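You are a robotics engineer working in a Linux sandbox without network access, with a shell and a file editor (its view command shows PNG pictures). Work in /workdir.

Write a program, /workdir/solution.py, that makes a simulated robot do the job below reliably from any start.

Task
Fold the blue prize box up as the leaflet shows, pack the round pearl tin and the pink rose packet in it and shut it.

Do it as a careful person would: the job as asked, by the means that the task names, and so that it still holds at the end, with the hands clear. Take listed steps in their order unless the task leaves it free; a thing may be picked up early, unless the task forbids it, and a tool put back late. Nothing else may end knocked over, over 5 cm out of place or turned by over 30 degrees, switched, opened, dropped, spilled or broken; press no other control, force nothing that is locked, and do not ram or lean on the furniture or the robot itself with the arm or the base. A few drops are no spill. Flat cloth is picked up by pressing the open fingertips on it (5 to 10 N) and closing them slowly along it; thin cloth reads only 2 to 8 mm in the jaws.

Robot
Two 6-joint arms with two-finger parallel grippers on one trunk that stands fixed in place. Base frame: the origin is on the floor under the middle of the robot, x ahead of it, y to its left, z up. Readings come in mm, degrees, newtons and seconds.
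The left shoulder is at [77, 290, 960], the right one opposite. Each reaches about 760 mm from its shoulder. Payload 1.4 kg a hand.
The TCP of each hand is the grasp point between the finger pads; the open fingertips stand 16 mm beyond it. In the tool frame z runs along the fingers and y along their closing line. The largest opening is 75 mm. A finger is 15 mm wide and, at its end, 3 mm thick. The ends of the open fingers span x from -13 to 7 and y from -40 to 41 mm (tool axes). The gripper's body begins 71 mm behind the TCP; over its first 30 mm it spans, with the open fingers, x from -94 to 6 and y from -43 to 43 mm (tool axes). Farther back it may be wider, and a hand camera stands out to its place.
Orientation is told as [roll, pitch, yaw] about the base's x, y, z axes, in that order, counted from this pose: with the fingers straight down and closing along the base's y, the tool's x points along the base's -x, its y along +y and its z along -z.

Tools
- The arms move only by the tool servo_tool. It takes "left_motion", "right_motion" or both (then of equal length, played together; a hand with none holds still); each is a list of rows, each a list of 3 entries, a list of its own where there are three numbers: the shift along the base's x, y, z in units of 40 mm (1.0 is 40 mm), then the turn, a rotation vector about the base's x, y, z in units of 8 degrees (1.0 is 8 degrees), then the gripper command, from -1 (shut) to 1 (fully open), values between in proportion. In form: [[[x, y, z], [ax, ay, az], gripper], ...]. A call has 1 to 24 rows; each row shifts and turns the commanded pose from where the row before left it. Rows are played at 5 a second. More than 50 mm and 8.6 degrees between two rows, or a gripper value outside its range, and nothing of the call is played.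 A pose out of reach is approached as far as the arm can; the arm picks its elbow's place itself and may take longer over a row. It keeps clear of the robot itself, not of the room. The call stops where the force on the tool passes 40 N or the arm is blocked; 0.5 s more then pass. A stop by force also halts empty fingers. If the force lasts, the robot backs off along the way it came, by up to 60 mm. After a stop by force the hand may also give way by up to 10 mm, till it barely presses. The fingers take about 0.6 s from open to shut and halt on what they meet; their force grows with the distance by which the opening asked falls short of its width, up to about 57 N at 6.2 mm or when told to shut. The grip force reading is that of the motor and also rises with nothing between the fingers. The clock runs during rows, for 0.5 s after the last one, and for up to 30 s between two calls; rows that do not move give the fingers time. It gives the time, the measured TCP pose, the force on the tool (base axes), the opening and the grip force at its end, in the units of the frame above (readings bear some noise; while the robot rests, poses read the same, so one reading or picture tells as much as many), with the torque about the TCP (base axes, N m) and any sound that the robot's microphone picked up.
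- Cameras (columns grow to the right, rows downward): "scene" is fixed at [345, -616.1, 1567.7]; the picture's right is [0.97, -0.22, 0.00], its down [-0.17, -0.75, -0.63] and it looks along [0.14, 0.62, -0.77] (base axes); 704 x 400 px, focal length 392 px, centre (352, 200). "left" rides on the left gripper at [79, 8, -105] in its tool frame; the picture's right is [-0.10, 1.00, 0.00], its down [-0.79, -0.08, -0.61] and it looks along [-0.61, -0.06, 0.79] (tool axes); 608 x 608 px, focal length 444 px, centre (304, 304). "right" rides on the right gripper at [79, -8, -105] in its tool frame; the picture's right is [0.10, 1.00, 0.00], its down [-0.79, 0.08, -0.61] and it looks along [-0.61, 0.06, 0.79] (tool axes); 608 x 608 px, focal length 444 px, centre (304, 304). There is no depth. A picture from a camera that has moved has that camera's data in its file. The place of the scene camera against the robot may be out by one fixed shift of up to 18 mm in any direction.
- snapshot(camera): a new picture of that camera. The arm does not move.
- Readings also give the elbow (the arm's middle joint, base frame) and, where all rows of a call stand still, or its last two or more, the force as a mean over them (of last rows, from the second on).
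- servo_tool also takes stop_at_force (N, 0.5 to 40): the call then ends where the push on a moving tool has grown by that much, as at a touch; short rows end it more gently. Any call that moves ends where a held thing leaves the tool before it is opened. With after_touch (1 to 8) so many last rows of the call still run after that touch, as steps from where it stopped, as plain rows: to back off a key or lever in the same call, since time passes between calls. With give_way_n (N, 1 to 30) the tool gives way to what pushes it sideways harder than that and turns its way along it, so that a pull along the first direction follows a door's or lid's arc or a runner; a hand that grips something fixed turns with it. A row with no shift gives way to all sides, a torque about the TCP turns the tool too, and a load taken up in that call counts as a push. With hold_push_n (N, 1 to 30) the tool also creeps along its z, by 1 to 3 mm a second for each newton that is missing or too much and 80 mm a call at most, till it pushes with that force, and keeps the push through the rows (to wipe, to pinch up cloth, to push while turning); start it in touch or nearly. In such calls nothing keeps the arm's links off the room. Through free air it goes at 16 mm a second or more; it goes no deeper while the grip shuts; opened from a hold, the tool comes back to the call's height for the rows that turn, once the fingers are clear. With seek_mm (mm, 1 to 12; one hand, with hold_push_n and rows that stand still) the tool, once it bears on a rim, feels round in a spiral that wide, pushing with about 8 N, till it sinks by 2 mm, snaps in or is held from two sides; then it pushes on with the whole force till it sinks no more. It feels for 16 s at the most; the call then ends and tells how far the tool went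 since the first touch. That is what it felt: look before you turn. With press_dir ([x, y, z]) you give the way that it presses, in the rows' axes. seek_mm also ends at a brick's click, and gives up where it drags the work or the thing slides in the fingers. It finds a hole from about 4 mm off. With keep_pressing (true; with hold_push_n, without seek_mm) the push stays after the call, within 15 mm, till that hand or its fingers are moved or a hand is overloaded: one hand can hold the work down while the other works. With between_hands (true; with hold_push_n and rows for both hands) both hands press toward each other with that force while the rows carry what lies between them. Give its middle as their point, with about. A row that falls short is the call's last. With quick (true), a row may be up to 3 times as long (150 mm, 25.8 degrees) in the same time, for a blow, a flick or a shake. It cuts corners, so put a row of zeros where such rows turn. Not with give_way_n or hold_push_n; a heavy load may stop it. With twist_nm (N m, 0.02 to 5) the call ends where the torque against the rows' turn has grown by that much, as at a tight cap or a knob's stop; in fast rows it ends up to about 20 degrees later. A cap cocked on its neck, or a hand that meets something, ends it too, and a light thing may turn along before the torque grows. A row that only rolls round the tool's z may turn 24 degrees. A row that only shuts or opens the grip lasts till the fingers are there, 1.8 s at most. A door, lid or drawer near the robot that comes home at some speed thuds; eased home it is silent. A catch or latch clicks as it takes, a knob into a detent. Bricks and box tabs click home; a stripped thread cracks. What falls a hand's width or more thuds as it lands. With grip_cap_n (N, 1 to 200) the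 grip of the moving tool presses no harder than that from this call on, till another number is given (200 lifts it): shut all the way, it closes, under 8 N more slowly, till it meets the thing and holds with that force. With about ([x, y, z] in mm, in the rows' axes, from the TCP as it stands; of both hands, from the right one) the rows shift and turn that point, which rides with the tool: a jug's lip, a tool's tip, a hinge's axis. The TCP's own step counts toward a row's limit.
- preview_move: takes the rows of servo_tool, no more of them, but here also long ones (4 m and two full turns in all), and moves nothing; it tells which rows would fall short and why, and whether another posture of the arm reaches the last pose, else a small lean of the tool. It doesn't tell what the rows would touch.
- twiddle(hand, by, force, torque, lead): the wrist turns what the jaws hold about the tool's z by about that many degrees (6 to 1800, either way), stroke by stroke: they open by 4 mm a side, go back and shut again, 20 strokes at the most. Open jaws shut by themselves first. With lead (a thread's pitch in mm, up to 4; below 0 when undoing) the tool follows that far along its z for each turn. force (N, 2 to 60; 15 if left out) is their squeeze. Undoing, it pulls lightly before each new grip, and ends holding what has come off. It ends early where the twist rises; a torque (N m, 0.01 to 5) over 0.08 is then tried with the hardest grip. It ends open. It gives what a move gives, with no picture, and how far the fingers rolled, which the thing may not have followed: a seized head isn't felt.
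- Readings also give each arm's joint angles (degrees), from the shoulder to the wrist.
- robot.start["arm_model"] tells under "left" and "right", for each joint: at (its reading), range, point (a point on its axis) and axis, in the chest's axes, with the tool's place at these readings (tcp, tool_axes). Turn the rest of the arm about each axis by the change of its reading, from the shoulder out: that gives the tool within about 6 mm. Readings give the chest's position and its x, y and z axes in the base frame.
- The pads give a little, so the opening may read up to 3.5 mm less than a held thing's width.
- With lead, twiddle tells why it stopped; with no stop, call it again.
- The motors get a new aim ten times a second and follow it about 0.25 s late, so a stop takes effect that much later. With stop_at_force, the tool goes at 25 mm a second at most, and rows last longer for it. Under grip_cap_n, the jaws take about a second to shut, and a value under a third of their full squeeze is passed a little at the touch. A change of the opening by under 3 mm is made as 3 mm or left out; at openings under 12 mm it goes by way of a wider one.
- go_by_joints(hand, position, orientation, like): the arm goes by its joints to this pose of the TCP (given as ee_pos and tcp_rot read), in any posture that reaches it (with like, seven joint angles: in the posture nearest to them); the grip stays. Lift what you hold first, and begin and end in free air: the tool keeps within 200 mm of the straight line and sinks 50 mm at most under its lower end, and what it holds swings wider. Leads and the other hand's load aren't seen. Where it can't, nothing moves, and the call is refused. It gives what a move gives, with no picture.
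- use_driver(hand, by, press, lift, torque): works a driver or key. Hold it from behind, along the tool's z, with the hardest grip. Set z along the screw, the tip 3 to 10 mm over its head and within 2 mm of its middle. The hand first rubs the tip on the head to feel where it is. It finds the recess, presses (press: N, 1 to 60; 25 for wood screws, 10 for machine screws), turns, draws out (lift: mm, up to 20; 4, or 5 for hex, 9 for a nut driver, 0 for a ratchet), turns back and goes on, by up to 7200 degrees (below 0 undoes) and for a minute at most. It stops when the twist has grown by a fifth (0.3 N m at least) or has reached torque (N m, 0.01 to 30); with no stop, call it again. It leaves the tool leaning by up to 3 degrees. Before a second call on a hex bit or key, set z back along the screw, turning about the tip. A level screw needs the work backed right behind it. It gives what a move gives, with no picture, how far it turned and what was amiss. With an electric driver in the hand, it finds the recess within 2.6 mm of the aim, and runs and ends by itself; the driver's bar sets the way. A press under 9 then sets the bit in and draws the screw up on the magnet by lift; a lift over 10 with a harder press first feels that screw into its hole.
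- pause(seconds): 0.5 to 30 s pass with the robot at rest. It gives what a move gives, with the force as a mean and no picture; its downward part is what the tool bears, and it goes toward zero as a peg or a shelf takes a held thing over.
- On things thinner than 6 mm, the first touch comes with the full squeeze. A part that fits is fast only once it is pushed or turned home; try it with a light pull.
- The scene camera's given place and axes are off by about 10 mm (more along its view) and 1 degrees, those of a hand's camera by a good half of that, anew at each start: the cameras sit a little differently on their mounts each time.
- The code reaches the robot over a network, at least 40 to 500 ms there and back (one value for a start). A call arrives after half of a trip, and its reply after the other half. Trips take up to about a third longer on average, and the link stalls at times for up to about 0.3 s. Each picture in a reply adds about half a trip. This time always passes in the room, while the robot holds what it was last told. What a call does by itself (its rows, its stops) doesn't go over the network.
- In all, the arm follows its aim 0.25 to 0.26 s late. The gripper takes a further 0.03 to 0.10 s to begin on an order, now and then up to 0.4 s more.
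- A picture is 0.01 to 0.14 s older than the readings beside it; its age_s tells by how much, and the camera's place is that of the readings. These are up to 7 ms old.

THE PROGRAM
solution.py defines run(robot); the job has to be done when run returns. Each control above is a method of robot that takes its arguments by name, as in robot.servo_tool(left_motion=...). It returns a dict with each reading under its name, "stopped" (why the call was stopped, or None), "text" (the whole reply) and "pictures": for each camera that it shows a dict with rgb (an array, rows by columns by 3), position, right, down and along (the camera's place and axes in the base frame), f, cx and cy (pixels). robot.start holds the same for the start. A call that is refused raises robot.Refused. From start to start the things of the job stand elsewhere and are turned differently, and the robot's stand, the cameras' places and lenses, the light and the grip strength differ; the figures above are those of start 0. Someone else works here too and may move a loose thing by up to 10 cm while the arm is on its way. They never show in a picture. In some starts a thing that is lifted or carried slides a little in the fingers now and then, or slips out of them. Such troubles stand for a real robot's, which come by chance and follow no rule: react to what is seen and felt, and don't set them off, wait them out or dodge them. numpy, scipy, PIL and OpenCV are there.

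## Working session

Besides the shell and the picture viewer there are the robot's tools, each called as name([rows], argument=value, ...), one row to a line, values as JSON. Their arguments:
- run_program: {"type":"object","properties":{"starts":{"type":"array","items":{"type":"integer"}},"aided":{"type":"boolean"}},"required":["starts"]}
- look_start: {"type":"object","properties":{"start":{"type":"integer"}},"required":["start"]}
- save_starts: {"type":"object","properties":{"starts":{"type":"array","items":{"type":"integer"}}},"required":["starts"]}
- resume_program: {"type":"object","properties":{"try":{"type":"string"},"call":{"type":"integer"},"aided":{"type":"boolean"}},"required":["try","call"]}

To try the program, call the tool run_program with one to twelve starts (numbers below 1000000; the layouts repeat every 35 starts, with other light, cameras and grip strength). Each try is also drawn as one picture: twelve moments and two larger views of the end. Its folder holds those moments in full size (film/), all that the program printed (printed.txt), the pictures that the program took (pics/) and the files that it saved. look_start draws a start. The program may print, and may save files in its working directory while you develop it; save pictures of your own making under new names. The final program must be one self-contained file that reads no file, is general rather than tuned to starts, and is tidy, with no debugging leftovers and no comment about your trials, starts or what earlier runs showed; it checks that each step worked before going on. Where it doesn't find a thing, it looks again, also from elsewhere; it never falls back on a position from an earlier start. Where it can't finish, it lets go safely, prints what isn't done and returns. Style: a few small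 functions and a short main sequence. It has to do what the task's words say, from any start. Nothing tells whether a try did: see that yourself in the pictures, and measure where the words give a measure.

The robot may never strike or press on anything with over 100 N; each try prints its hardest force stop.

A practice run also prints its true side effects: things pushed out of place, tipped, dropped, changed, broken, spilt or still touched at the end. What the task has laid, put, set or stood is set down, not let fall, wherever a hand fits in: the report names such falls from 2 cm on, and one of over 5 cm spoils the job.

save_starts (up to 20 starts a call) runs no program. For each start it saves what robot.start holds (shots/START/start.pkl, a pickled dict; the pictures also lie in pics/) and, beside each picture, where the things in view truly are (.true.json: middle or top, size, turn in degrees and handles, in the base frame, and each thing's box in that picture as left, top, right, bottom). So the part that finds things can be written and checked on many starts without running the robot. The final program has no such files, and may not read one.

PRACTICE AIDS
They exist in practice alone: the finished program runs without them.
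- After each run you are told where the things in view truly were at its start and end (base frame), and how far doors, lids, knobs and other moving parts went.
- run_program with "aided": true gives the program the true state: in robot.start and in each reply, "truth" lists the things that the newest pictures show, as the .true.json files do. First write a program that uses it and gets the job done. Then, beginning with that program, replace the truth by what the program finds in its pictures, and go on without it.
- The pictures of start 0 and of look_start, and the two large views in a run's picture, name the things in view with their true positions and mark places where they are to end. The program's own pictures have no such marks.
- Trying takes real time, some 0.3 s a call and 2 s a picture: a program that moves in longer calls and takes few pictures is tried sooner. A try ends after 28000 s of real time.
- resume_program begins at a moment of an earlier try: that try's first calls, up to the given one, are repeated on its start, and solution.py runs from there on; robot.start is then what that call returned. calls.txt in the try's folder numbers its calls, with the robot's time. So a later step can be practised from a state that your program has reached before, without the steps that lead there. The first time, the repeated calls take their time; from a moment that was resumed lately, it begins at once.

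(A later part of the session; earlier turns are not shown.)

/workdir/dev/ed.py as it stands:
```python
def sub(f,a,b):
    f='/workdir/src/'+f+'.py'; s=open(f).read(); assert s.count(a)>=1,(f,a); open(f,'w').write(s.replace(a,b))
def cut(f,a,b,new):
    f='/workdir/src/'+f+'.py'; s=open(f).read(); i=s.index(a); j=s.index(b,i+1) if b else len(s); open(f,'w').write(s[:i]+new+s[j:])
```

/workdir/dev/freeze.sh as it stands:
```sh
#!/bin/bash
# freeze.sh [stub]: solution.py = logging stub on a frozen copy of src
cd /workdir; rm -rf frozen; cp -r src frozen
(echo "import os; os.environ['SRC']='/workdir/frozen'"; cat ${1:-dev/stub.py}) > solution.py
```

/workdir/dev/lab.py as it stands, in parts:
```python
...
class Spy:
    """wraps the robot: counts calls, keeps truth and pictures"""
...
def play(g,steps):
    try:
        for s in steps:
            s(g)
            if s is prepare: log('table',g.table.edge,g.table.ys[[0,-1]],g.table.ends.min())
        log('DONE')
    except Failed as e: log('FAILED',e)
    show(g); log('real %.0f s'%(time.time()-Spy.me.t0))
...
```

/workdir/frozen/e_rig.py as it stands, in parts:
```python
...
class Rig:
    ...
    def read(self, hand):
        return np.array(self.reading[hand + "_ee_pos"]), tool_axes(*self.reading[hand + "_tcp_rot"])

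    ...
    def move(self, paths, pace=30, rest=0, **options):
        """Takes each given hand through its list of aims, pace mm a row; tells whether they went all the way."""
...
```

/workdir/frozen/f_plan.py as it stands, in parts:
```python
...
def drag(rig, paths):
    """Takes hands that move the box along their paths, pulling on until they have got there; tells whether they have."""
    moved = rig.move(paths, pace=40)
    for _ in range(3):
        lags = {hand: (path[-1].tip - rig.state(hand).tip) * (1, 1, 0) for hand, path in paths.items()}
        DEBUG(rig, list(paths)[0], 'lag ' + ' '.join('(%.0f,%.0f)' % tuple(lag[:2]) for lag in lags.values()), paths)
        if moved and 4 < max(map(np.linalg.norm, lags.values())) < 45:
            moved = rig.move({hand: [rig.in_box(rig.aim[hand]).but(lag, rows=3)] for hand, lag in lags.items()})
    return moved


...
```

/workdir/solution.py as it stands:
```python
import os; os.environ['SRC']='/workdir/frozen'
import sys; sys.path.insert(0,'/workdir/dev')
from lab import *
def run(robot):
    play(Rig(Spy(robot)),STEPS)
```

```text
truly, at the end (base frame, mm): blue prize box middle [386.0, 95.0, 751.0], turned -180.0 degrees; blue prize box inside top [386.0, 93.0, 753.0], turned -180.0 degrees; blue prize box wall top middle [385.0, 173.0, 800.0], turned to 80.1 degrees (shut 90.0, open 0.0); blue prize box front wall middle [385.0, 176.0, 776.0], turned to 89.5 degrees (shut 90.0, open 0.0); blue prize box inner wall middle [385.0, 169.0, 777.0], turned to 98.9 degrees (shut 90.0, open 0.0); blue prize box lid middle [386.0, 88.0, 797.0], turned to 94.3 degrees (shut 90.0, open 0.0); blue prize box right side middle [294.0, 94.0, 776.0], turned to 89.5 degrees (shut 90.0, open 0.0); blue prize box right lid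 wing middle [299.0, 90.0, 778.0], turned to 90.3 degrees (shut 90.0, open 0.0); blue prize box left side middle [478.0, 95.0, 776.0], turned to 89.5 degrees (shut 90.0, open 0.0); blue prize box right back ear middle [322.0, 16.0, 776.0], turned to 89.4 degrees (shut 90.0, open 0.0); blue prize box back wall middle [386.0, 12.0, 776.0], turned to 87.5 degrees (shut 90.0, open 0.0)
truly, parts that move: blue prize box inner wall turns from 90 (shut) to 0 (open) degrees: 0 at the start, 0 to 105.8 on the way, 98.9 at the end; blue prize box right lid wing turns from 90 (shut) to 0 (open) degrees: 0 at the start, 0 to 154.3 on the way, 90.3 at the end; blue prize box wall top turns from 90 (shut) to 0 (open) degrees: -0 at the start, -0 to 97.4 on the way, 80.1 at the end; blue prize box lid flap turns from 90 (shut) to 0 (open) degrees: 0 at the start, 0 to 113.4 on the way, 85.4 at the end; blue prize box right front ear turns from 90 (shut) to 0 (open) degrees: -0 at the start, -11.8 to 149.6 on the way, 89.6 at the end; blue prize box front wall turns from 90 (shut) to 0 (open) degrees: -0 at the start, -0 to 90.6 on the way, 89.5 at the end; blue prize box right back ear turns from 90 (shut) to 0 (open) degrees: 0 at the start, -11.8 to 150.8 on the way, 89.4 at the end; blue prize box lid turns from 90 (shut) to 0 (open) degrees: 0 at the start, -0.9 to 94.3 on the way, 94.3 at the end

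start 85: the program ran to its end; ended at 861 s after 447 calls; force stops 0; side effects: none; picture: runs/105_start85/film.png
truly, at the start (base frame, mm): blue prize box middle [461.0, -76.0, 751.0], turned -175.0 degrees; round pearl tin middle [360.0, 229.0, 760.0], turned 10.0 degrees; blue prize box inside top [461.0, -78.0, 753.0], turned -175.0 degrees; pink rose packet middle [588.0, -475.0, 760.0], turned -86.0 degrees; blue prize box right front ear middle [337.0, 21.0, 751.0], turned to -0.0 degrees (shut 90.0, open 0.0); blue prize box right side middle [346.0, -86.0, 751.0], turned to 0.0 degrees (shut 90.0, open 0.0); blue prize box inner wall middle [447.0, 84.0, 751.0], turned to 0.0 degrees (shut 90.0, open 0.0); blue prize box wall top middle [449.0, 57.0, 751.0], turned to -0.0 degrees (shut 90.0, open 0.0); blue prize box front wall middle [452.0, 30.0, 751.0], turned to -0.0 degrees (shut 90.0, open 0.0); blue prize box right lid wing middle [375.0, -294.0, 751.0], turned to 0.0 degrees (shut 90.0, open 0.0); blue prize box right back ear middle [355.0, -191.0, 751.0], turned to 0.0 degrees (shut 90.0, open 0.0); blue prize box lid flap middle [488.0, -377.0, 751.0], turned to 0.0 degrees (shut 90.0, open 0.0); blue prize box left front ear middle [567.0, 41.0, 751.0], turned to -0.0 degrees (shut 90.0, open 0.0); blue prize box back wall middle [470.0, -181.0, 751.0], turned to -0.0 degrees (shut 90.0, open 0.0); blue prize box lid middle [479.0, -281.0, 751.0], turned to 0.0 degrees (shut 90.0, open 0.0); blue prize box left side middle [576.0, -66.0, 751.0], turned to 0.0 degrees (shut 90.0, open 0.0)
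truly, at the end (base frame, mm): blue prize box middle [408.0, 87.0, 751.0], turned 179.0 degrees; blue prize box wall top middle [410.0, 165.0, 800.0], turned to 82.5 degrees (shut 90.0, open 0.0); blue prize box front wall middle [410.0, 169.0, 776.0], turned to 89.4 degrees (shut 90.0, open 0.0); blue prize box inner wall middle [410.0, 162.0, 777.0], turned to 96.5 degrees (shut 90.0, open 0.0); blue prize box lid middle [408.0, 80.0, 796.0], turned to 94.9 degrees (shut 90.0, open 0.0); blue prize box right side middle [317.0, 89.0, 776.0], turned to 90.0 degrees (shut 90.0, open 0.0); blue prize box right lid wing middle [323.0, 84.0, 778.0], turned to 94.9 degrees (shut 90.0, open 0.0); blue prize box left side middle [500.0, 85.0, 776.0], turned to 89.7 degrees (shut 90.0, open 0.0); blue prize box back wall middle [406.0, 4.0, 776.0], turned to 87.6 degrees (shut 90.0, open 0.0); box leaflet middle [748.0, -184.0, 883.0], turned -99.0 degrees
truly, parts that move: blue prize box right front ear turns from 90 (shut) to 0 (open) degrees: -0 at the start, -19.2 to 151.9 on the way, 89.6 at the end; blue prize box right side turns from 90 (shut) to 0 (open) degrees: 0 at the start, -1.1 to 143.1 on the way, 90 at the end; blue prize box inner wall turns from 90 (shut) to 0 (open) degrees: 0 at the start, 0 to 100.9 on the way, 96.5 at the end; blue prize box wall top turns from 90 (shut) to 0 (open) degrees: -0 at the start, -0 to 97 on the way, 82.5 at the end; blue prize box front wall turns from 90 (shut) to 0 (open) degrees: -0 at the start, -0.2 to 90.8 on the way, 89.4 at the end; blue prize box right lid wing turns from 90 (shut) to 0 (open) degrees: 0 at the start, 0 to 162 on the way, 94.9 at the end; blue prize box right back ear turns from 90 (shut)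 to 0 (open) degrees: 0 at the start, -19.1 to 155.8 on the way, 89.4 at the end; blue prize box lid flap turns from 90 (shut) to 0 (open) degrees: 0 at the start, 0 to 119.5 on the way, 84.8 at the end

start 86: the program ran to its end; ended at 707 s after 388 calls; force stops 0; side effects: none; picture: runs/105_start86/film.png
truly, at the start (base frame, mm): blue prize box middle [475.0, -70.0, 751.0], turned 165.0 degrees; round pearl tin middle [627.0, 237.0, 760.0], turned 117.0 degrees; blue prize box inside top [475.0, -72.0, 753.0], turned 165.0 degrees; pink rose packet middle [514.0, -497.0, 760.0], turned 119.0 degrees; blue prize box lid flap middle [397.0, -362.0, 751.0], turned to 0.0 degrees (shut 90.0, open 0.0); blue prize box right lid wing middle [319.0, -245.0, 751.0], turned to 0.0 degrees (shut 90.0, open 0.0); blue prize box lid middle [422.0, -270.0, 751.0], turned to 0.0 degrees (shut 90.0, open 0.0); blue prize box right front ear middle [391.0, 63.0, 751.0], turned to -0.0 degrees (shut 90.0, open 0.0); blue prize box left lid wing middle [523.0, -300.0, 751.0], turned to 0.0 degrees (shut 90.0, open 0.0); blue prize box right back ear middle [336.0, -142.0, 751.0], turned to 0.0 degrees (shut 90.0, open 0.0)
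truly, at the end (base frame, mm): blue prize box middle [385.0, 94.0, 751.0], turned -179.0 degrees; blue prize box inside top [385.0, 92.0, 753.0], turned -179.0 degrees; blue prize box wall top middle [384.0, 172.0, 800.0], turned to 80.2 degrees (shut 90.0, open 0.0); blue prize box front wall middle [384.0, 176.0, 776.0], turned to 89.5 degrees (shut 90.0, open 0.0); blue prize box inner wall middle [384.0, 168.0, 777.0], turned to 98.8 degrees (shut 90.0, open 0.0); blue prize box lid middle [385.0, 87.0, 797.0], turned to 94.6 degrees (shut 90.0, open 0.0); blue prize box right side middle [293.0, 92.0, 776.0], turned to 89.6 degrees (shut 90.0, open 0.0); blue prize box right lid wing middle [300.0, 88.0, 778.0], turned to 95.3 degrees (shut 90.0, open 0.0); blue prize box left side middle [477.0, 95.0, 776.0], turned to 89.6 degrees (shut 90.0, open 0.0); blue prize box back wall middle [387.0, 11.0, 776.0], turned to 87.6 degrees (shut 90.0, open 0.0); box leaflet middle [734.0, -208.0, 883.0], turned -93.0 degrees
truly, parts that move: blue prize box lid flap turns from 90 (shut) to 0 (open) degrees: 0 at the start, 0 to 122.6 on the way, 85.2 at the end; blue prize box right lid wing turns from 90 (shut) to 0 (open) degrees: 0 at the start, 0 to 163 on the way, 95.3 at the end; blue prize box lid turns from 90 (shut) to 0 (open) degrees: 0 at the start, -0.7 to 94.6 on the way, 94.6 at the end; blue prize box right front ear turns from 90 (shut) to 0 (open) degrees: -0 at the start, -10.6 to 152.2 on the way, 89.6 at the end; blue prize box left lid wing turns from 90 (shut) to 0 (open) degrees: 0 at the start, 0 to 172 on the way, 100.6 at the end; blue prize box right back ear turns from 90 (shut) to 0 (open) degrees: 0 at the start, -10.6 to 148.1 on the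 way, 89.4 at the end; blue prize box back wall turns from 90 (shut) to 0 (open) degrees: -0 at the start, -1.1 to 90.5 on the way, 87.6 at the end; blue prize box right side turns from 90 (shut) to 0 (open) degrees: 0 at the start, -1.4 to 139.7 on the way, 89.6 at the end

start 87: the program ran to its end; ended at 863 s after 425 calls; force stops 0; side effects: none; picture: runs/105_start87/film.png
truly, at the start (base frame, mm): blue prize box middle [440.0, -26.0, 751.0], turned -169.0 degrees; round pearl tin middle [566.0, 342.0, 760.0], turned 153.0 degrees; blue prize box inside top [440.0, -27.0, 753.0], turned -169.0 degrees; pink rose packet middle [544.0, -440.0, 760.0], turned -129.0 degrees; blue prize box right back ear middle [346.0, -150.0, 751.0], turned to 0.0 degrees (shut 90.0, open 0.0); blue prize box right lid wing middle [375.0, -251.0, 751.0], turned to 0.0 degrees (shut 90.0, open 0.0); blue prize box back wall middle [459.0, -129.0, 751.0], turned to -0.0 degrees (shut 90.0, open 0.0); blue prize box lid middle [478.0, -228.0, 751.0], turned to 0.0 degrees (shut 90.0, open 0.0); blue prize box right side middle [326.0, -47.0, 751.0], turned to 0.0 degrees (shut 90.0, open 0.0); blue prize box lid flap middle [496.0, -322.0, 751.0], turned to 0.0 degrees (shut 90.0, open 0.0); blue prize box left lid wing middle [582.0, -212.0, 751.0], turned to 0.0 degrees (shut 90.0, open 0.0); blue prize box left back ear middle [573.0, -107.0, 751.0], turned to 0.0 degrees (shut 90.0, open 0.0); blue prize box right front ear middle [306.0, 59.0, 751.0], turned to -0.0 degrees (shut 90.0, open 0.0); blue prize box front wall middle [420.0, 78.0, 751.0], turned to -0.0 degrees (shut 90.0, open 0.0); blue prize box left side middle [553.0, -4.0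, 751.0], turned to 0.0 degrees (shut 90.0, open 0.0); blue prize box wall top middle [415.0, 105.0, 751.0], turned to -0.0 degrees (shut 90.0, open 0.0)
truly, at the end (base frame, mm): blue prize box middle [395.0, 84.0, 751.0], turned -179.0 degrees; blue prize box wall top middle [394.0, 163.0, 800.0], turned to 81.2 degrees (shut 90.0, open 0.0); blue prize box front wall middle [394.0, 166.0, 776.0], turned to 89.5 degrees (shut 90.0, open 0.0); blue prize box inner wall middle [394.0, 159.0, 777.0], turned to 97.9 degrees (shut 90.0, open 0.0); blue prize box lid middle [396.0, 77.0, 796.0], turned to 94.9 degrees (shut 90.0, open 0.0); blue prize box right side middle [304.0, 82.0, 776.0], turned to 89.6 degrees (shut 90.0, open 0.0); blue prize box left side middle [487.0, 86.0, 776.0], turned to 89.6 degrees (shut 90.0, open 0.0); blue prize box back wall middle [397.0, 2.0, 776.0], turned to 87.6 degrees (shut 90.0, open 0.0)
truly, parts that move: blue prize box right back ear turns from 90 (shut) to 0 (open) degrees: 0 at the start, -13.7 to 152.2 on the way, 89.5 at the end; blue prize box right lid wing turns from 90 (shut) to 0 (open) degrees: 0 at the start, 0 to 164.3 on the way, 96.6 at the end; blue prize box back wall turns from 90 (shut) to 0 (open) degrees: -0 at the start, -1.3 to 90.5 on the way, 87.6 at the end; blue prize box lid turns from 90 (shut) to 0 (open) degrees: 0 at the start, -0.7 to 94.9 on the way, 94.9 at the end; blue prize box right side turns from 90 (shut) to 0 (open) degrees: 0 at the start, -1.4 to 141.1 on the way, 89.6 at the end; blue prize box lid flap turns from 90 (shut) to 0 (open) degrees: 0 at the start, 0 to 124.6 on the way, 84.9 at the end; blue prize box left lid wing turns from 90 (shut) to 0 (open) degrees: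 0 at the start, 0 to 172 on the way, 101.1 at the end; blue prize box left back ear turns from 90 (shut) to 0 (open) degrees: 0 at the start, -9.9 to 148 on the way, 89.7 at the end

start 88: the program ran to its end; ended at 869 s after 461 calls; force stops 0; side effects: none; picture: runs/105_start88/film.png
truly, at the start (base frame, mm): blue prize box middle [478.0, 3.0, 751.0], turned -174.0 degrees; round pearl tin middle [646.0, 338.0, 760.0], turned 133.0 degrees; blue prize box inside top [478.0, 1.0, 753.0], turned -174.0 degrees; pink rose packet middle [621.0, -415.0, 760.0], turned -64.0 degrees; blue prize box right lid wing middle [394.0, -216.0, 751.0], turned to 0.0 degrees (shut 90.0, open 0.0); blue prize box lid flap middle [509.0, -298.0, 751.0], turned to 0.0 degrees (shut 90.0, open 0.0); blue prize box lid middle [499.0, -203.0, 751.0], turned to 0.0 degrees (shut 90.0, open 0.0); blue prize box right back ear middle [374.0, -114.0, 751.0], turned to 0.0 degrees (shut 90.0, open 0.0); blue prize box inner wall middle [462.0, 162.0, 751.0], turned to 0.0 degrees (shut 90.0, open 0.0); blue prize box right front ear middle [352.0, 98.0, 751.0], turned to -0.0 degrees (shut 90.0, open 0.0)
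truly, at the end (base frame, mm): blue prize box middle [436.0, 81.0, 751.0], turned -178.0 degrees; blue prize box wall top middle [434.0, 159.0, 800.0], turned to 80.2 degrees (shut 90.0, open 0.0); blue prize box front wall middle [433.0, 163.0, 776.0], turned to 89.5 degrees (shut 90.0, open 0.0); blue prize box inner wall middle [434.0, 156.0, 777.0], turned to 98.8 degrees (shut 90.0, open 0.0); blue prize box lid middle [436.0, 74.0, 797.0], turned to 94.3 degrees (shut 90.0, open 0.0); blue prize box right side middle [344.0, 78.0, 776.0], turned to 89.5 degrees (shut 90.0, open 0.0); blue prize box right lid wing middle [350.0, 74.0, 778.0], turned to 90.9 degrees (shut 90.0, open 0.0); blue prize box left side middle [528.0, 84.0, 776.0], turned to 89.5 degrees (shut 90.0, open 0.0); blue prize box right back ear middle [374.0, 0.0, 776.0], turned to 89.4 degrees (shut 90.0, open 0.0); blue prize box back wall middle [439.0, -2.0, 776.0], turned to 87.5 degrees (shut 90.0, open 0.0)
truly, parts that move: blue prize box right lid wing turns from 90 (shut) to 0 (open) degrees: 0 at the start, 0 to 155 on the way, 90.9 at the end; blue prize box lid flap turns from 90 (shut) to 0 (open) degrees: 0 at the start, 0 to 118.3 on the way, 85.4 at the end; blue prize box lid turns from 90 (shut) to 0 (open) degrees: 0 at the start, -0.8 to 94.3 on the way, 94.3 at the end; blue prize box right back ear turns from 90 (shut) to 0 (open) degrees: 0 at the start, -16.6 to 153.7 on the way, 89.4 at the end; blue prize box inner wall turns from 90 (shut) to 0 (open) degrees: 0 at the start, 0 to 107.6 on the way, 98.8 at the end; blue prize box right front ear turns from 90 (shut) to 0 (open) degrees: -0 at the start, -16.6 to 147.3 on the way, 89.6 at the end; blue prize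 box wall top turns from 90 (shut) to 0 (open) degrees: -0 at the start, -0 to 97.9 on the way, 80.2 at the end; blue prize box front wall turns from 90 (shut) to 0 (open) degrees: -0 at the start, -0 to 90.8 on the way, 89.5 at the end

start 89: the program ran to its end; ended at 888 s after 486 calls; force stops 0; side effects: none; picture: runs/105_start89/film.png
truly, at the start (base frame, mm): blue prize box middle [514.0, -109.0, 751.0], turned 162.0 degrees; round pearl tin middle [587.0, 134.0, 760.0], turned -159.0 degrees; blue prize box inside top [513.0, -111.0, 753.0], turned 162.0 degrees; pink rose packet middle [547.0, -498.0, 760.0], turned -5.0 degrees; blue prize box right lid wing middle [350.0, -276.0, 751.0], turned to 0.0 degrees (shut 90.0, open 0.0); blue prize box right back ear middle [372.0, -174.0, 751.0], turned to 0.0 degrees (shut 90.0, open 0.0); blue prize box lid middle [451.0, -306.0, 751.0], turned to 0.0 degrees (shut 90.0, open 0.0); blue prize box back wall middle [482.0, -210.0, 751.0], turned to -0.0 degrees (shut 90.0, open 0.0); blue prize box lid flap middle [422.0, -397.0, 751.0], turned to 0.0 degrees (shut 90.0, open 0.0); blue prize box right side middle [404.0, -74.0, 751.0], turned to 0.0 degrees (shut 90.0, open 0.0); blue prize box left lid wing middle [551.0, -341.0, 751.0], turned to 0.0 degrees (shut 90.0, open 0.0); blue prize box left back ear middle [592.0, -244.0, 751.0], turned to 0.0 degrees (shut 90.0, open 0.0); blue prize box right front ear middle [437.0, 28.0, 751.0], turned to -0.0 degrees (shut 90.0, open 0.0); blue prize box left side middle [624.0, -144.0, 751.0], turned to 0.0 degrees (shut 90.0, open 0.0); blue prize box front wall middle [546.0, -8.0, 751.0], turned to -0.0 degrees (shut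 90.0, open 0.0); blue prize box wall top middle [554.0, 18.0, 751.0], turned to -0.0 degrees (shut 90.0, open 0.0)
truly, at the end (base frame, mm): blue prize box middle [439.0, 86.0, 751.0], turned -179.0 degrees; blue prize box inside top [439.0, 84.0, 753.0], turned -179.0 degrees; blue prize box wall top middle [438.0, 165.0, 800.0], turned to 80.8 degrees (shut 90.0, open 0.0); blue prize box front wall middle [438.0, 168.0, 776.0], turned to 89.5 degrees (shut 90.0, open 0.0); blue prize box inner wall middle [438.0, 161.0, 777.0], turned to 98.2 degrees (shut 90.0, open 0.0); blue prize box lid flap middle [438.0, 156.0, 773.0], turned to 84.9 degrees (shut 90.0, open 0.0); blue prize box right side middle [347.0, 85.0, 776.0], turned to 90.3 degrees (shut 90.0, open 0.0); blue prize box right lid wing middle [353.0, 80.0, 778.0], turned to 93.8 degrees (shut 90.0, open 0.0); blue prize box lid middle [439.0, 79.0, 796.0], turned to 94.9 degrees (shut 90.0, open 0.0); blue prize box left side middle [530.0, 88.0, 776.0], turned to 89.6 degrees (shut 90.0, open 0.0); blue prize box right back ear middle [376.0, 7.0, 775.0], turned to 89.4 degrees (shut 90.0, open 0.0); blue prize box back wall middle [440.0, 3.0, 776.0], turned to 87.6 degrees (shut 90.0, open 0.0)
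truly, parts that move: blue prize box right lid wing turns from 90 (shut) to 0 (open) degrees: 0 at the start, -1.8 to 160 on the way, 93.8 at the end; blue prize box right back ear turns from 90 (shut) to 0 (open) degrees: 0 at the start, -12.1 to 151.6 on the way, 89.4 at the end; blue prize box lid turns from 90 (shut) to 0 (open) degrees: 0 at the start, -1.6 to 94.9 on the way, 94.9 at the end; blue prize box back wall turns from 90 (shut) to 0 (open) degrees: -0 at the start, -1.2 to 90.5 on the way, 87.6 at the end; blue prize box lid flap turns from 90 (shut) to 0 (open) degrees: 0 at the start, 0 to 124.6 on the way, 84.9 at the end; blue prize box right side turns from 90 (shut) to 0 (open) degrees: 0 at the start, -1.4 to 140.3 on the way, 90.3 at the end; blue prize box left lid wing turns from 90 (shut) to 0 (open) degrees: 0 at the start, 0 to 172 on the way, 100.4 at the end; blue prize box left back ear turns from 90 (shut) to 0 (open) degrees: 0 at the start, -9.8 to 151.3 on the way, 89.7 at the end
```

```bash
cd /workdir; bash dev/BB 105
```

```text
## 105_start76: aside-packet,mv,mv,E278,FS,FS,NS,ears,mv,roll,CLICK,ok,mv,FW,FW,NW,back,flap,flap,back,tin,packet,lid,DONE, 441 
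## 105_start78: aside-tin,mv,STOP40,mv,E334,FS,FS,NS,ears+,roll,CLICK,ok,mv,FW,FW,NW,mv,back,flap,flap,back,tin,packet,lid,DONE, 464 
## 105_start79: mv,mv,E238,FS,FS,NS,FS,NS,ears,roll,CLICK,ok,mv,FW,NW,FW,NW,bfb,tin,packet,lid,DONE, 439 
## 105_start80: aside-tin,mv,E186,FS,NS,FS,NS,ears,roll,ok,press,CLICK,mv,FW,NW,FW,NW,bfb,tin,packet,lid,DONE, 450 
## 105_start82: mv,STOP40,mv,mv,E330,FS,FS,NS,ears+,mv,roll,CLICK,ok,mv,FW,FW,NW,mv,bfb,tin,packet,lid,DONE, 445 
## 105_start83: aside-packet,mv,mv,E290,FS,FS,NS,ears,roll,CLICK,ok,mv,FW,FW,NW,bfb,tin,tin,packet,lid,DONE, 413 
## 105_start84: mv,mv,E286,FS,FS,NS,ears,mv,roll,CLICK,ok,mv,FW,FW,NW,bfb,tin,packet,lid,DONE, 401 
## 105_start85: aside-tin,mv,mv,E274,FS,FS,NS,ears,mv,roll,CLICK,ok,mv,FW,FW,NW,bfb,tin,tin,packet,lid,DONE, 447  front=89 rim=82 inner=96 back=88 lid=95 flap=85 FS=90 FFE=90 FBE=90 FW=100 NS=90 NFE=90 NBE=89 NW=95 x=408 y=87
## 105_start86: mv,mv,E282,FS,FS,NS,ears,roll,CLICK,ok,mv,FW,FW,NW,bfb,tin,packet,lid,DONE, 388 
## 105_start87: mv,E282,FS,FS,NS,ears,mv,roll,ok,press,CLICK,mv,FW,FW,NW,bfb,tin,packet,packet,lid,DONE, 425 
## 105_start88: mv,mv,E326,FS,FS,NS,FFE,FBE,mv,mv,NFE,NBE,roll,ok,press,mv,CLICK,mv,FW,FW,NW,mv,bfb,tin,tin,packet,lid,DONE, 461 
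## 105_start89: aside-tin,mv,mv,mv,E338,FS,FS,NS,ears+,roll,ok,press,CLICK,mv,FW,FW,NW,mv,back,flap,flap,back,tin,tin,packet,lid,DONE, 486 
```

```bash
cd /workdir; for s in 78 82; do grep -B4 -A5 'passed its' runs/105_start$s/log.txt | cut -c1-140 | uniq; done; sed -n '/^def sliding/,/^def [a-z_]*(/p' src/i_jobs.py; sed -n '/^def pressing/,/^def clamping/p' src/g_fold.py; for s in 83 85 87 88 89; do echo "# $s"; awk '/packing the/{p=1} /folding the lid/{p=0} p' runs/105_start$s/log.txt | grep -v '^look\|plan' | sed 's/ ([-0-9.]*,[-0-9.]*,[-0-9.]*) ([-0-9.]*,[-0-9.]*,[-0-9.]*)$//' | cut -c1-70 | tr '\n' '|' | sed 's/ glance [0-9]* /g/g; s/packing the [a-z]* //g' | cut -c1-700; echo; done
```

```text
look 41 0.98 (490,-116,0) e(-2,-2,-1.0)
== 41 moving the box t=72
 plan 7s l lean(-0,20) yaw 58 o0 r lean(-0,-20) yaw -90 o0
 glance 46 0.99 2200 (-0.0,1.7,0.1) (3.0,1.8,0.6)
   ! 47 ['stopped in row 13 (right hand): the force on the tool passed its limit at 40 N (the readings are from after the stop); the command
49 . lag (-37,33) (-28,35) l(-83,208,7) r(-92,-133,7) x=432 y=-28
49 . lag (-37,33) (-28,35) l(-83,208,7) r(-92,-133,7)
look 54 0.99 (429,-31,-0) e(-3,-3,-1.0)
== 54 moving the box t=100
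gift 27 packet 0.75 (579,399,63) e(-12,8,1)
== 28 moving the box t=46
 plan 7s l lean(-0,20) yaw -90 o0 r lean(-15,-19) yaw 58 o0
 glance 32 0.91 2421 (-1.3,-0.4,0.1) (-2.2,-0.8,0.9)
   ! 33 ['stopped in row 11 (right hand): the force on the tool passed its limit at 40 N (the readings are from after the stop); the command
35 . lag (-76,-44) (-149,-37) l(-44,90,6) r(-63,-244,4) x=480 y=82 yaw=10
35 . lag (-76,-44) (-149,-37) l(-44,90,6) r(-63,-244,4)
look 39 0.99 (475,88,11) e(-5,6,1.1)
== 39 moving the box t=61
def sliding(rig):
    """Drags the card to its place under two fingers, which press where the table bears it."""
    (origin, frame), card = rig.world.box(), raised_card(rig.world["creases"])

    def dragging(hand, ys):
        spots = grid(ys, (-20, 5, 30, 55), [2])[:, (1, 0, 2)]
        spot = spots[np.argmax(np.minimum((origin + spots @ frame.T)[:, 0], max(rig.table.edge + 35, 300)))]
        stops = [shift + spin @ spot for shift, spin in way_to_place(rig)]
        pull = 2.5 * unit(stops[-1] - spot) * min(np.linalg.norm(stops[-1] - spot) / 10, 1) - 5 * Z

        def route(axes):
            return [Aim(spot + 4 * Z, axes), Aim(spot, axes, push=-5 * Z)] + [Aim(stop, axes, 0, pull, 2) for stop in stops]
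        return route, pressing(spot, hand, None)[1], card
    return [{"left": dragging("left", (110, 30) if rig.world.angle("front") < 5 else [-20]), "right": dragging("right", (-230, -160))}]


def carrying(rig):
def pressing(spot, hand, push):
    """The route and stances of a hand that holds the card down."""
    def route(axes):
        return [Aim((*spot, CARD + 3), axes), Aim((*spot, CARD), axes, push=push)]
    return route, stances(-HANDS[hand] * Y, (20, 0, 10, 30, 40), (0, 15, -15, 30, -30), range(0, 360, 30))


def rocking(spot, hand, push):
    """The route and stances of a hand that lowers the raised lid onto the other's finger, then holds it down."""
    press, choices = pressing(spot, hand, push)

    def route(axes):
        near, pressed = press(axes)
        return [near.but(65 * Z)] * 3 + [near.but(9 * Z, rows=6), pressed.but(push=push, rows=6)]
    return route, choices


def clamping(spot, hand, push, lean=8):
# 83
== 335 tin t=737|gift 338 tin 0.86 (487,336,0) e(1,0,-73)|339 . grip l(93,255,-0) back=44|gift 341 tin 0.14 (462,282,-75) e(2,5,36)|gift 345 tin 0.72 (471,271,0) e(11,-6,-69)|== 345 tin t=761|gift 348 tin 0.72 (461,277,0) e(1,-0,-69)|349 . grip l(67,195,3) o 48.1|g0.78 2000|g0.73 2271|g0.69 2007|gift 360 tin 0.76 (434,108,-124) e(4,-1,28)|== 364 packet t=796|gift 367 packet 0.84 (553,-333,2) e(1,-2,-1)|368 . grip r(162,-414,3) o 44.1|g0.89 3643|g0.81 2516|g0.84 3123|gift 379 packet 0.78 (386,54,1) e(5,1,-0)|

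# 85
== 365 tin t=716|gift 368 tin 0.75 (362,282,67) e(-16,3,57)|369 . grip l(-51,199,2) FBE=85|gift 371 tin 0.22 (288,301,-83) e(-159,-14,90)|gift 375 tin 0.42 (395,25,0) e(-52,-290,-7)|gift 378 tin 0.73 (436,319,0) e(-11,4,-7)|== 378 tin t=742|gift 381 tin 0.78 (430,318,0) e(-17,3,-7)|382 . grip l(28,232,4) o 48.3|g0.81 1482|g0.66 1436|g0.64 1313|gift 393 tin 0.76 (434,113,-117) e(-13,3,-83)|== 397 packet t=774|gift 401 packet 0.73 (577,-470,-84) e(-11,5,2)|402 . grip r(179,-558,4) o 45.9 back=43|g0.84 3644|g0.85 2229|g0.86 2780|gift 413 packet 0.75 (385,51,3) e(-8,4,1)|

# 87
== 334 tin t=705|gift 337 tin 0.83 (557,345,0) e(-9,3,27)|338 . grip l(165,261,1) o 48.3 back=44|g0.84 1800|g0.70 2102|g0.70 2048|gift 349 tin 0.76 (427,108,-115) e(-7,-0,-47)|== 353 packet t=734|gift 357 packet 0.81 (539,-437,52) e(-5,3,1)|358 . grip r(134,-520,2) o 45.9|g0.65 2616|g0.80 3492|g0.75 2635|gift 369 packet 0.80 (351,74,-47) e(-5,2,0)|== 376 packet t=781|gift 379 packet 0.82 (350,72,-47) e(-6,-0,0)|380 . grip l(-43,-9,4) o 44.0 back=42|g0.78 2986|g0.66 2894|g0.71 2268|gift 391 packet 0.78 (361,71,-44) e(-4,1,0)|

# 88
== 372 tin t=720|gift 375 tin 0.69 (633,339,0) e(-13,1,47)|376 . grip l(202,255,1) back=43|gift 378 tin 0.19 (639,287,-30) e(-10,2,32)|gift 382 tin 0.56 (455,21,0) e(-194,-264,62)|gift 385 tin 0.58 (635,287,0) e(-14,2,62)|== 386 RESYNC right [-2.8  5.4 -2.4] t=753|gift 389 tin 0.58 (635,287,0) e(-14,2,62)|gift 392 tin 0.79 (635,287,0) e(-14,2,62)|== 392 tin t=758|gift 395 tin 0.69 (637,286,0) e(-12,1,62)|396 . grip l(207,198,7) o 48.6|g0.60 1302|g0.71 1179|g0.84 978|gift 407 tin 0.69 (474,99,-36) e(-6,-1,27)|== 411 packet t=785|gift 415 packet 0.77 (610,-417,-64) e(-11,-2,0)|416 . grip r(170,-498,7) o 46.2|g0.67 3276|g0.72 3945|g0.66 4012|gift 427 packet 0.72 (399,62,-41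) e(-6,-2,1)|

# 89
== 404 tin t=753|gift 407 tin 0.78 (548,271,-17) e(3,2,-37)|408 . grip l(99,186,0) back=44|gift 410 tin 0.00 (483,217,-83) e(-142,4,74)|   ! 411 ['left hand OOR: row 5 (row 5: joint 4 at its end (1 is at th|gift 415 tin 0.61 (475,30,0) e(-150,-183,-23)|gift 418 tin 0.75 (624,217,0) e(-1,4,-23)|== 418 tin t=780|gift 421 tin 0.72 (627,215,0) e(2,2,-23)|422 . grip l(182,124,7) o 48.6|g0.57 796|g0.83 872|g0.94 782|gift 433 tin 0.72 (484,113,-43) e(5,3,-65)|== 437 packet t=809|gift 440 packet 0.72 (547,-499,-5) e(-0,-1,-0)|441 . grip r(97,-588,3) o 45.4|g0.88 4180|g0.76 2820|g0.86 3674|gift 452 packet 0.69 (440,54,1) e(5,4,0)|
```

```bash
cd /workdir; sed -n '/^def way_to_place/,/^def sliding/p' src/i_jobs.py; cat > dev/x_d1.py <<'EOF'
import sys; sys.path.insert(0,'/workdir/dev')
from lab import *
def run(robot):
    play(Rig(Spy(robot)),[prepare])
EOF
cd dev; python - <<'EOF'
from ed import *
sub('f_plan','''    moved = rig.move(paths, pace=40)
''','''    moved = rig.move(paths, pace=12)
''')
EOF
cd ..; bash dev/freeze.sh dev/x_d1.py; grep -n 'pace=12' frozen/*.py
```

```text
def way_to_place(rig):
    """The shifts and turns that take the box to its place in three stages."""
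    origin, frame = rig.world.box()
    shift, yaw = (vec(*rig.place[:2], origin[2]) - origin) @ frame, rig.place[2] - rig.world["box"][5]
    return [(shift * share, turn(Z * yaw * share)) for share in (1 / 3, 2 / 3, 1)]


def sliding(rig):
frozen/f_plan.py:167:    moved = rig.move(paths, pace=12)
```

run_program(starts=[78,81,82], aided=true)

```text
start 78: the program ran to its end; ended at 132 s after 65 calls; force stops 0; side effects: none; picture: runs/106_start78/film.png
truly, at the start (base frame, mm): blue prize box middle [492.0, -114.0, 751.0], turned -179.0 degrees; round pearl tin middle [446.0, 141.0, 760.0], turned 119.0 degrees; blue prize box inside top [492.0, -116.0, 753.0], turned -179.0 degrees; pink rose packet middle [599.0, -521.0, 760.0], turned -9.0 degrees; blue prize box right front ear middle [375.0, -8.0, 751.0], turned to -0.0 degrees (shut 90.0, open 0.0); blue prize box right side middle [376.0, -116.0, 751.0], turned to 0.0 degrees (shut 90.0, open 0.0); blue prize box wall top middle [490.0, 19.0, 751.0], turned to -0.0 degrees (shut 90.0, open 0.0); blue prize box inner wall middle [490.0, 46.0, 751.0], turned to 0.0 degrees (shut 90.0, open 0.0); blue prize box front wall middle [491.0, -8.0, 751.0], turned to -0.0 degrees (shut 90.0, open 0.0); blue prize box right back ear middle [378.0, -221.0, 751.0], turned to 0.0 degrees (shut 90.0, open 0.0); blue prize box right lid wing middle [390.0, -325.0, 751.0], turned to 0.0 degrees (shut 90.0, open 0.0); blue prize box lid flap middle [496.0, -416.0, 751.0], turned to 0.0 degrees (shut 90.0, open 0.0); blue prize box back wall middle [494.0, -220.0, 751.0], turned to -0.0 degrees (shut 90.0, open 0.0); blue prize box left front ear middle [606.0, -5.0, 751.0], turned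 to -0.0 degrees (shut 90.0, open 0.0); blue prize box lid middle [495.0, -320.0, 751.0], turned to 0.0 degrees (shut 90.0, open 0.0); blue prize box left side middle [608.0, -112.0, 751.0], turned to 0.0 degrees (shut 90.0, open 0.0)
truly, at the end (base frame, mm): blue prize box middle [400.0, 14.0, 752.0], turned -179.0 degrees; round pearl tin middle [581.0, 232.0, 760.0], turned 121.0 degrees; blue prize box inside top [400.0, 12.0, 753.0], turned -179.0 degrees; pink rose packet middle [599.0, -521.0, 760.0], turned -9.0 degrees; blue prize box lid flap middle [405.0, -289.0, 752.0], turned to 0.2 degrees (shut 90.0, open 0.0); blue prize box lid middle [403.0, -193.0, 751.0], turned to 0.0 degrees (shut 90.0, open 0.0); blue prize box right lid wing middle [298.0, -198.0, 752.0], turned to 0.2 degrees (shut 90.0, open 0.0); blue prize box inner wall middle [397.0, 174.0, 752.0], turned to 0.4 degrees (shut 90.0, open 0.0); blue prize box wall top middle [397.0, 147.0, 752.0], turned to 0.2 degrees (shut 90.0, open 0.0); blue prize box left lid wing middle [509.0, -194.0, 752.0], turned to 0.3 degrees (shut 90.0, open 0.0); blue prize box front wall middle [398.0, 119.0, 752.0], turned to 0.0 degrees (shut 90.0, open 0.0); blue prize box right front ear middle [282.0, 119.0, 752.0], turned to 0.0 degrees (shut 90.0, open 0.0); blue prize box back wall middle [402.0, -92.0, 752.0], turned to -0.1 degrees (shut 90.0, open 0.0); blue prize box right back ear middle [286.0, -94.0, 752.0], turned to 0.1 degrees (shut 90.0, open 0.0); blue prize box left front ear middle [513.0, 123.0, 752.0], turned to 0.2 degrees (shut 90.0, open 0.0); blue prize box left back ear middle [517.0, -89.0, 752.0], turned to 0.1 degrees (shut 90.0, open 0.0)
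truly, parts that move: blue prize box right front ear turns from 90 (shut) to 0 (open) degrees: -0 at the start, -0 to -0 on the way, 0 at the end; blue prize box right side turns from 90 (shut) to 0 (open) degrees: 0 at the start, 0 to 0 on the way, 0 at the end; blue prize box wall top turns from 90 (shut) to 0 (open) degrees: -0 at the start, -0.3 to 0.2 on the way, 0.2 at the end; blue prize box inner wall turns from 90 (shut) to 0 (open) degrees: 0 at the start, 0 to 0.4 on the way, 0.4 at the end; blue prize box front wall turns from 90 (shut) to 0 (open) degrees: -0 at the start, -0.2 to -0 on the way, 0 at the end; blue prize box right back ear turns from 90 (shut) to 0 (open) degrees: 0 at the start, 0 to 0.1 on the way, 0.1 at the end; blue prize box right lid wing turns from 90 (shut) to 0 (open) degrees: 0 at the start, 0 to 0.2 on the way, 0.2 at the end; blue prize box lid flap turns from 90 (shut) to 0 (open) degrees: 0 at the start, 0 to 0.2 on the way, 0.2 at the end

start 81: the program ran to its end; ended at 130 s after 65 calls; force stops 0; side effects: none; picture: runs/106_start81/film.png
truly, at the start (base frame, mm): blue prize box middle [502.0, -171.0, 751.0], turned 174.0 degrees; round pearl tin middle [447.0, 175.0, 760.0], turned -38.0 degrees; blue prize box inside top [501.0, -172.0, 753.0], turned 174.0 degrees; pink rose packet middle [619.0, -505.0, 760.0], turned 9.0 degrees; blue prize box right front ear middle [399.0, -51.0, 751.0], turned to -0.0 degrees (shut 90.0, open 0.0); blue prize box right side middle [387.0, -158.0, 751.0], turned to 0.0 degrees (shut 90.0, open 0.0); blue prize box inner wall middle [520.0, -12.0, 751.0], turned to 0.0 degrees (shut 90.0, open 0.0); blue prize box wall top middle [517.0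, -38.0, 751.0], turned to -0.0 degrees (shut 90.0, open 0.0); blue prize box front wall middle [513.0, -66.0, 751.0], turned to -0.0 degrees (shut 90.0, open 0.0); blue prize box right lid wing middle [373.0, -367.0, 751.0], turned to 0.0 degrees (shut 90.0, open 0.0); blue prize box right back ear middle [375.0, -262.0, 751.0], turned to 0.0 degrees (shut 90.0, open 0.0); blue prize box lid flap middle [468.0, -471.0, 751.0], turned to 0.0 degrees (shut 90.0, open 0.0); blue prize box lid middle [478.0, -376.0, 751.0], turned to 0.0 degrees (shut 90.0, open 0.0); blue prize box left front ear middle [628.0, -77.0, 751.0], turned to -0.0 degrees (shut 90.0, open 0.0); blue prize box back wall middle [490.0, -276.0, 751.0], turned to -0.0 degrees (shut 90.0, open 0.0)
truly, at the end (base frame, mm): blue prize box middle [400.0, 2.0, 752.0], turned 179.0 degrees; round pearl tin middle [598.0, 223.0, 760.0], turned 2.0 degrees; blue prize box inside top [400.0, 0.0, 753.0], turned 179.0 degrees; pink rose packet middle [619.0, -505.0, 760.0], turned 9.0 degrees; blue prize box lid flap middle [395.0, -300.0, 752.0], turned to 0.2 degrees (shut 90.0, open 0.0); blue prize box right lid wing middle [291.0, -206.0, 752.0], turned to 0.2 degrees (shut 90.0, open 0.0); blue prize box lid middle [397.0, -204.0, 751.0], turned to 0.0 degrees (shut 90.0, open 0.0); blue prize box inner wall middle [403.0, 162.0, 752.0], turned to 0.4 degrees (shut 90.0, open 0.0); blue prize box wall top middle [402.0, 135.0, 752.0], turned to 0.1 degrees (shut 90.0, open 0.0); blue prize box left lid wing middle [502.0, -209.0, 752.0], turned to 0.3 degrees (shut 90.0, open 0.0); blue prize box front wall middle [402.0, 108.0, 752.0], turned to 0.0 degrees (shut 90.0, open 0.0); blue prize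 box right front ear middle [286.0, 111.0, 752.0], turned to 0.0 degrees (shut 90.0, open 0.0); blue prize box back wall middle [399.0, -104.0, 752.0], turned to -0.0 degrees (shut 90.0, open 0.0); blue prize box right back ear middle [283.0, -101.0, 752.0], turned to 0.0 degrees (shut 90.0, open 0.0); blue prize box left front ear middle [517.0, 108.0, 752.0], turned to 0.1 degrees (shut 90.0, open 0.0); blue prize box left back ear middle [514.0, -105.0, 752.0], turned to 0.0 degrees (shut 90.0, open 0.0)
truly, parts that move: blue prize box right front ear turns from 90 (shut) to 0 (open) degrees: -0 at the start, -0 to -0 on the way, 0 at the end; blue prize box right side turns from 90 (shut) to 0 (open) degrees: 0 at the start, 0 to 0.1 on the way, 0.1 at the end; blue prize box inner wall turns from 90 (shut) to 0 (open) degrees: 0 at the start, 0 to 0.4 on the way, 0.4 at the end; blue prize box wall top turns from 90 (shut) to 0 (open) degrees: -0 at the start, -0.3 to 0.3 on the way, 0.1 at the end; blue prize box front wall turns from 90 (shut) to 0 (open) degrees: -0 at the start, -0.1 to -0 on the way, 0 at the end; blue prize box right lid wing turns from 90 (shut) to 0 (open) degrees: 0 at the start, 0 to 0.2 on the way, 0.2 at the end; blue prize box right back ear turns from 90 (shut) to 0 (open) degrees: 0 at the start, 0 to 0 on the way, 0 at the end; blue prize box lid flap turns from 90 (shut) to 0 (open) degrees: 0 at the start, 0 to 0.2 on the way, 0.2 at the end

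start 82: the program ran to its end; ended at 94 s after 51 calls; force stops 0; side effects: none; picture: runs/106_start82/film.png
truly, at the start (base frame, mm): blue prize box middle [505.0, -108.0, 751.0], turned -15.0 degrees; round pearl tin middle [565.0, 336.0, 760.0], turned 26.0 degrees; blue prize box inside top [505.0, -107.0, 753.0], turned -15.0 degrees; pink rose packet middle [591.0, -391.0, 760.0], turned 118.0 degrees; blue prize box inner wall middle [464.0, -263.0, 751.0], turned to 0.0 degrees (shut 90.0, open 0.0); blue prize box left lid wing middle [456.0, 121.0, 751.0], turned to 0.0 degrees (shut 90.0, open 0.0); blue prize box left front ear middle [366.0, -183.0, 751.0], turned to -0.0 degrees (shut 90.0, open 0.0); blue prize box wall top middle [471.0, -237.0, 751.0], turned to -0.0 degrees (shut 90.0, open 0.0); blue prize box lid flap middle [582.0, 184.0, 751.0], turned to 0.0 degrees (shut 90.0, open 0.0); blue prize box front wall middle [478.0, -211.0, 751.0], turned to -0.0 degrees (shut 90.0, open 0.0)
truly, at the end (base frame, mm): blue prize box middle [401.0, -12.0, 752.0], turned 0.0 degrees; round pearl tin middle [565.0, 336.0, 760.0], turned 26.0 degrees; blue prize box inside top [401.0, -10.0, 753.0], turned 0.0 degrees; pink rose packet middle [591.0, -391.0, 760.0], turned 118.0 degrees; blue prize box lid flap middle [401.0, 290.0, 752.0], turned to 0.2 degrees (shut 90.0, open 0.0); blue prize box left lid wing middle [295.0, 197.0, 752.0], turned to 0.2 degrees (shut 90.0, open 0.0); blue prize box lid middle [401.0, 194.0, 751.0], turned to 0.0 degrees (shut 90.0, open 0.0); blue prize box inner wall middle [401.0, -172.0, 752.0], turned to 0.0 degrees (shut 90.0, open 0.0); blue prize box wall top middle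 [401.0, -145.0, 752.0], turned to 0.3 degrees (shut 90.0, open 0.0); blue prize box front wall middle [401.0, -118.0, 752.0], turned to -0.0 degrees (shut 90.0, open 0.0); blue prize box left front ear middle [285.0, -120.0, 752.0], turned to 0.1 degrees (shut 90.0, open 0.0); blue prize box right lid wing middle [506.0, 197.0, 752.0], turned to 0.2 degrees (shut 90.0, open 0.0); blue prize box back wall middle [401.0, 94.0, 752.0], turned to -0.1 degrees (shut 90.0, open 0.0); blue prize box left back ear middle [285.0, 93.0, 752.0], turned to 0.0 degrees (shut 90.0, open 0.0); blue prize box right front ear middle [516.0, -120.0, 752.0], turned to 0.1 degrees (shut 90.0, open 0.0); blue prize box right back ear middle [516.0, 93.0, 752.0], turned to 0.0 degrees (shut 90.0, open 0.0)
truly, parts that move: blue prize box inner wall turns from 90 (shut) to 0 (open) degrees: 0 at the start, 0 to 0 on the way, 0 at the end; blue prize box left lid wing turns from 90 (shut) to 0 (open) degrees: 0 at the start, 0 to 0.2 on the way, 0.2 at the end; blue prize box left front ear turns from 90 (shut) to 0 (open) degrees: -0 at the start, -0 to 0.1 on the way, 0.1 at the end; blue prize box wall top turns from 90 (shut) to 0 (open) degrees: -0 at the start, -0 to 0.3 on the way, 0.3 at the end; blue prize box lid flap turns from 90 (shut) to 0 (open) degrees: 0 at the start, 0 to 0.2 on the way, 0.2 at the end; blue prize box front wall turns from 90 (shut) to 0 (open) degrees: -0 at the start, -0 to -0 on the way, -0 at the end; blue prize box left side turns from 90 (shut) to 0 (open) degrees: 0 at the start, 0 to 0 on the way, 0 at the end; blue prize box right front ear turns from 90 (shut) to 0 (open) degrees: -0 at the start, -0 to 0.1 on the way, 0.1 at the end
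```

```bash
cd /workdir; bash dev/BB 106; for s in 78 81 82; do awk '/moving the box/{p=1} p' runs/106_start$s/log.txt | grep -v 'glance\|^ *?' | cut -c1-120 | uniq; done
```

```text
## 106_start78: aside-tin,mv,mv,E334,DONE, 65  x=400 y=14
## 106_start81: aside-tin,mv,mv,E334,DONE, 65  x=400 y=2
## 106_start82: mv,mv,E330,DONE, 51  x=401 y=12
== 41 moving the box t=71
 plan 5s l lean(-0,20) yaw 58 o0 r lean(-0,-20) yaw -90 o0
48 . lag (-8,-0) (-6,3) l(-112,242,5) r(-114,-101,7) x=415 y=-3
49 . lag (-4,-0) (-3,1) l(-116,242,5) r(-116,-99,7) x=412 y=-1
49 . lag (-4,-0) (-3,1) l(-116,242,5) r(-116,-99,7)
look 54 0.92 (409,-4,0) e(-3,-3,-0.8)
== 54 moving the box t=103
 plan 7s l lean(-0,20) yaw -90 o0 r lean(-0,-20) yaw -90 o0
60 . lag (-3,0) (-3,0) l(-36,129,5) r(-37,-211,7) x=399 y=13
60 . lag (-3,0) (-3,0) l(-36,129,5) r(-37,-211,7)
look 65 0.94 (398,11,0) e(-2,-3,-0.9)
table 334 [-636  296] 696
DONE
65  x=400 y=14
real 167 s
== 40 moving the box t=69
 plan 5s l lean(-15,19) yaw 33 o0 r lean(-0,-20) yaw -90 o0
47 . lag (1,-3) (-12,6) l(-161,274,3) r(-116,-73,7) x=419 y=-21 yaw=-2
48 . lag (1,-1) (-6,-2) l(-162,272,3) r(-122,-66,7)
49 . lag (2,-1) (-2,-2) l(-162,272,3) r(-126,-65,7) x=417
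look 54 0.93 (416,-11,-2) e(-1,10,0.5)
== 54 moving the box t=102
 plan 6s l lean(-0,20) yaw -90 o0 r lean(-0,-20) yaw -90 o0
60 . lag (-1,0) (-3,-0) l(-49,135,4) r(-37,-204,7) x=400 y=1
60 . lag (-1,0) (-3,-0) l(-49,135,4) r(-37,-204,7)
look 65 0.94 (399,10,-0) e(-1,8,0.9)
table 334 [-612  312] 724
DONE
65  x=400 y=2
real 163 s
== 28 moving the box t=46
 plan 4s l lean(-0,20) yaw -90 o0 r lean(-15,-19) yaw 58 o0
34 . lag (-4,-1) (-6,-1) l(-116,47,5) r(-206,-281,5) x=417 y=23 yaw=4
35 . lag (-1,1) (2,0) l(-119,44,5) r(-214,-282,4) x=413 y=20
35 . lag (-1,1) (2,0) l(-119,44,5) r(-214,-282,4)
look 39 0.95 (407,25,4) e(-6,5,1.3)
== 39 moving the box t=65
 plan 6s l lean(-0,20) yaw -90 o0 r lean(-0,-20) yaw -90 o0
45 . lag (-1,0) (-7,1) l(-28,103,5) r(-47,-237,4) x=403 y=13 yaw=1
46 . lag (-0,1) (-1,1) l(-29,102,5) r(-54,-237,4) x=401
46 . lag (-0,1) (-1,1) l(-29,102,5) r(-54,-237,4)
look 51 0.96 (394,17,1) e(-7,5,1.2)
table 330 [-388  532] 720
DONE
51  x=401 y=12
real 125 s
```

```bash
cd /workdir; cat dev/build.py; python dev/build.py; wc solution.py; python -m pyflakes solution.py 2>&1 | head; grep -n -i 'debug\|truth\|open(\|pickle\|import os\|trial\|start [0-9]\|run [0-9]\|print(' solution.py; awk 'length>125' solution.py | wc -l; awk 'length>120' solution.py | wc -l; python - <<'EOF'
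import ast,re,collections
s=open('/workdir/solution.py').read(); t=ast.parse(s)
words=collections.Counter(n.id if isinstance(n,ast.Name) else n.attr for n in ast.walk(t) if isinstance(n,(ast.Name,ast.Attribute)) and isinstance(n.ctx,ast.Load))
for n in ast.walk(t):
    if isinstance(n,(ast.FunctionDef,ast.ClassDef)):
        if not words[n.name] and not n.name.startswith('__'): print('unused def',n.name)
        if isinstance(n,ast.FunctionDef):
            loads={m.id for m in ast.walk(n) if isinstance(m,ast.Name) and isinstance(m.ctx,ast.Load)}
            un=[a.arg for a in n.args.args if a.arg not in loads and a.arg!='self']+[m.id for m in ast.walk(n) if isinstance(m,ast.Name) and isinstance(m.ctx,ast.Store) and m.id not in loads and m.id!='_']
            if un: print('unused in',n.name,un)
            if n.end_lineno-n.lineno>26: print('long',n.name,n.end_lineno-n.lineno)
for n in t.body:
    if isinstance(n,ast.Assign):
        for m in ast.walk(n):
            if isinstance(m,ast.Name) and isinstance(m.ctx,ast.Store) and not words[m.id]: print('unused const',m.id)
EOF
```

```text
"""src/*.py -> solution.py without the debug hooks"""
import glob,re
text=''.join(open(f).read() for f in sorted(glob.glob('/workdir/src/[a-y]_*.py')))
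text=''.join(l for l in text.splitlines(True) if not l.lstrip().startswith('DEBUG(') and 'self.kinds = kinds' not in l)
open('/workdir/solution.py','w').write(text.rstrip('\n')+'\n'); compile(text,'solution.py','exec'); print(text.count('\n'),'lines')
1826 lines
 1826 12204 92876 solution.py
python3.13: No module named pyflakes
1823:        print(f"Stopped: {trouble}. Not done:", ", ".join(step.__name__.replace("_", " ") for step in left))
11
29
long follow 30
long sweeping 31
unused def run
unused const WALL
unused const PINK
```

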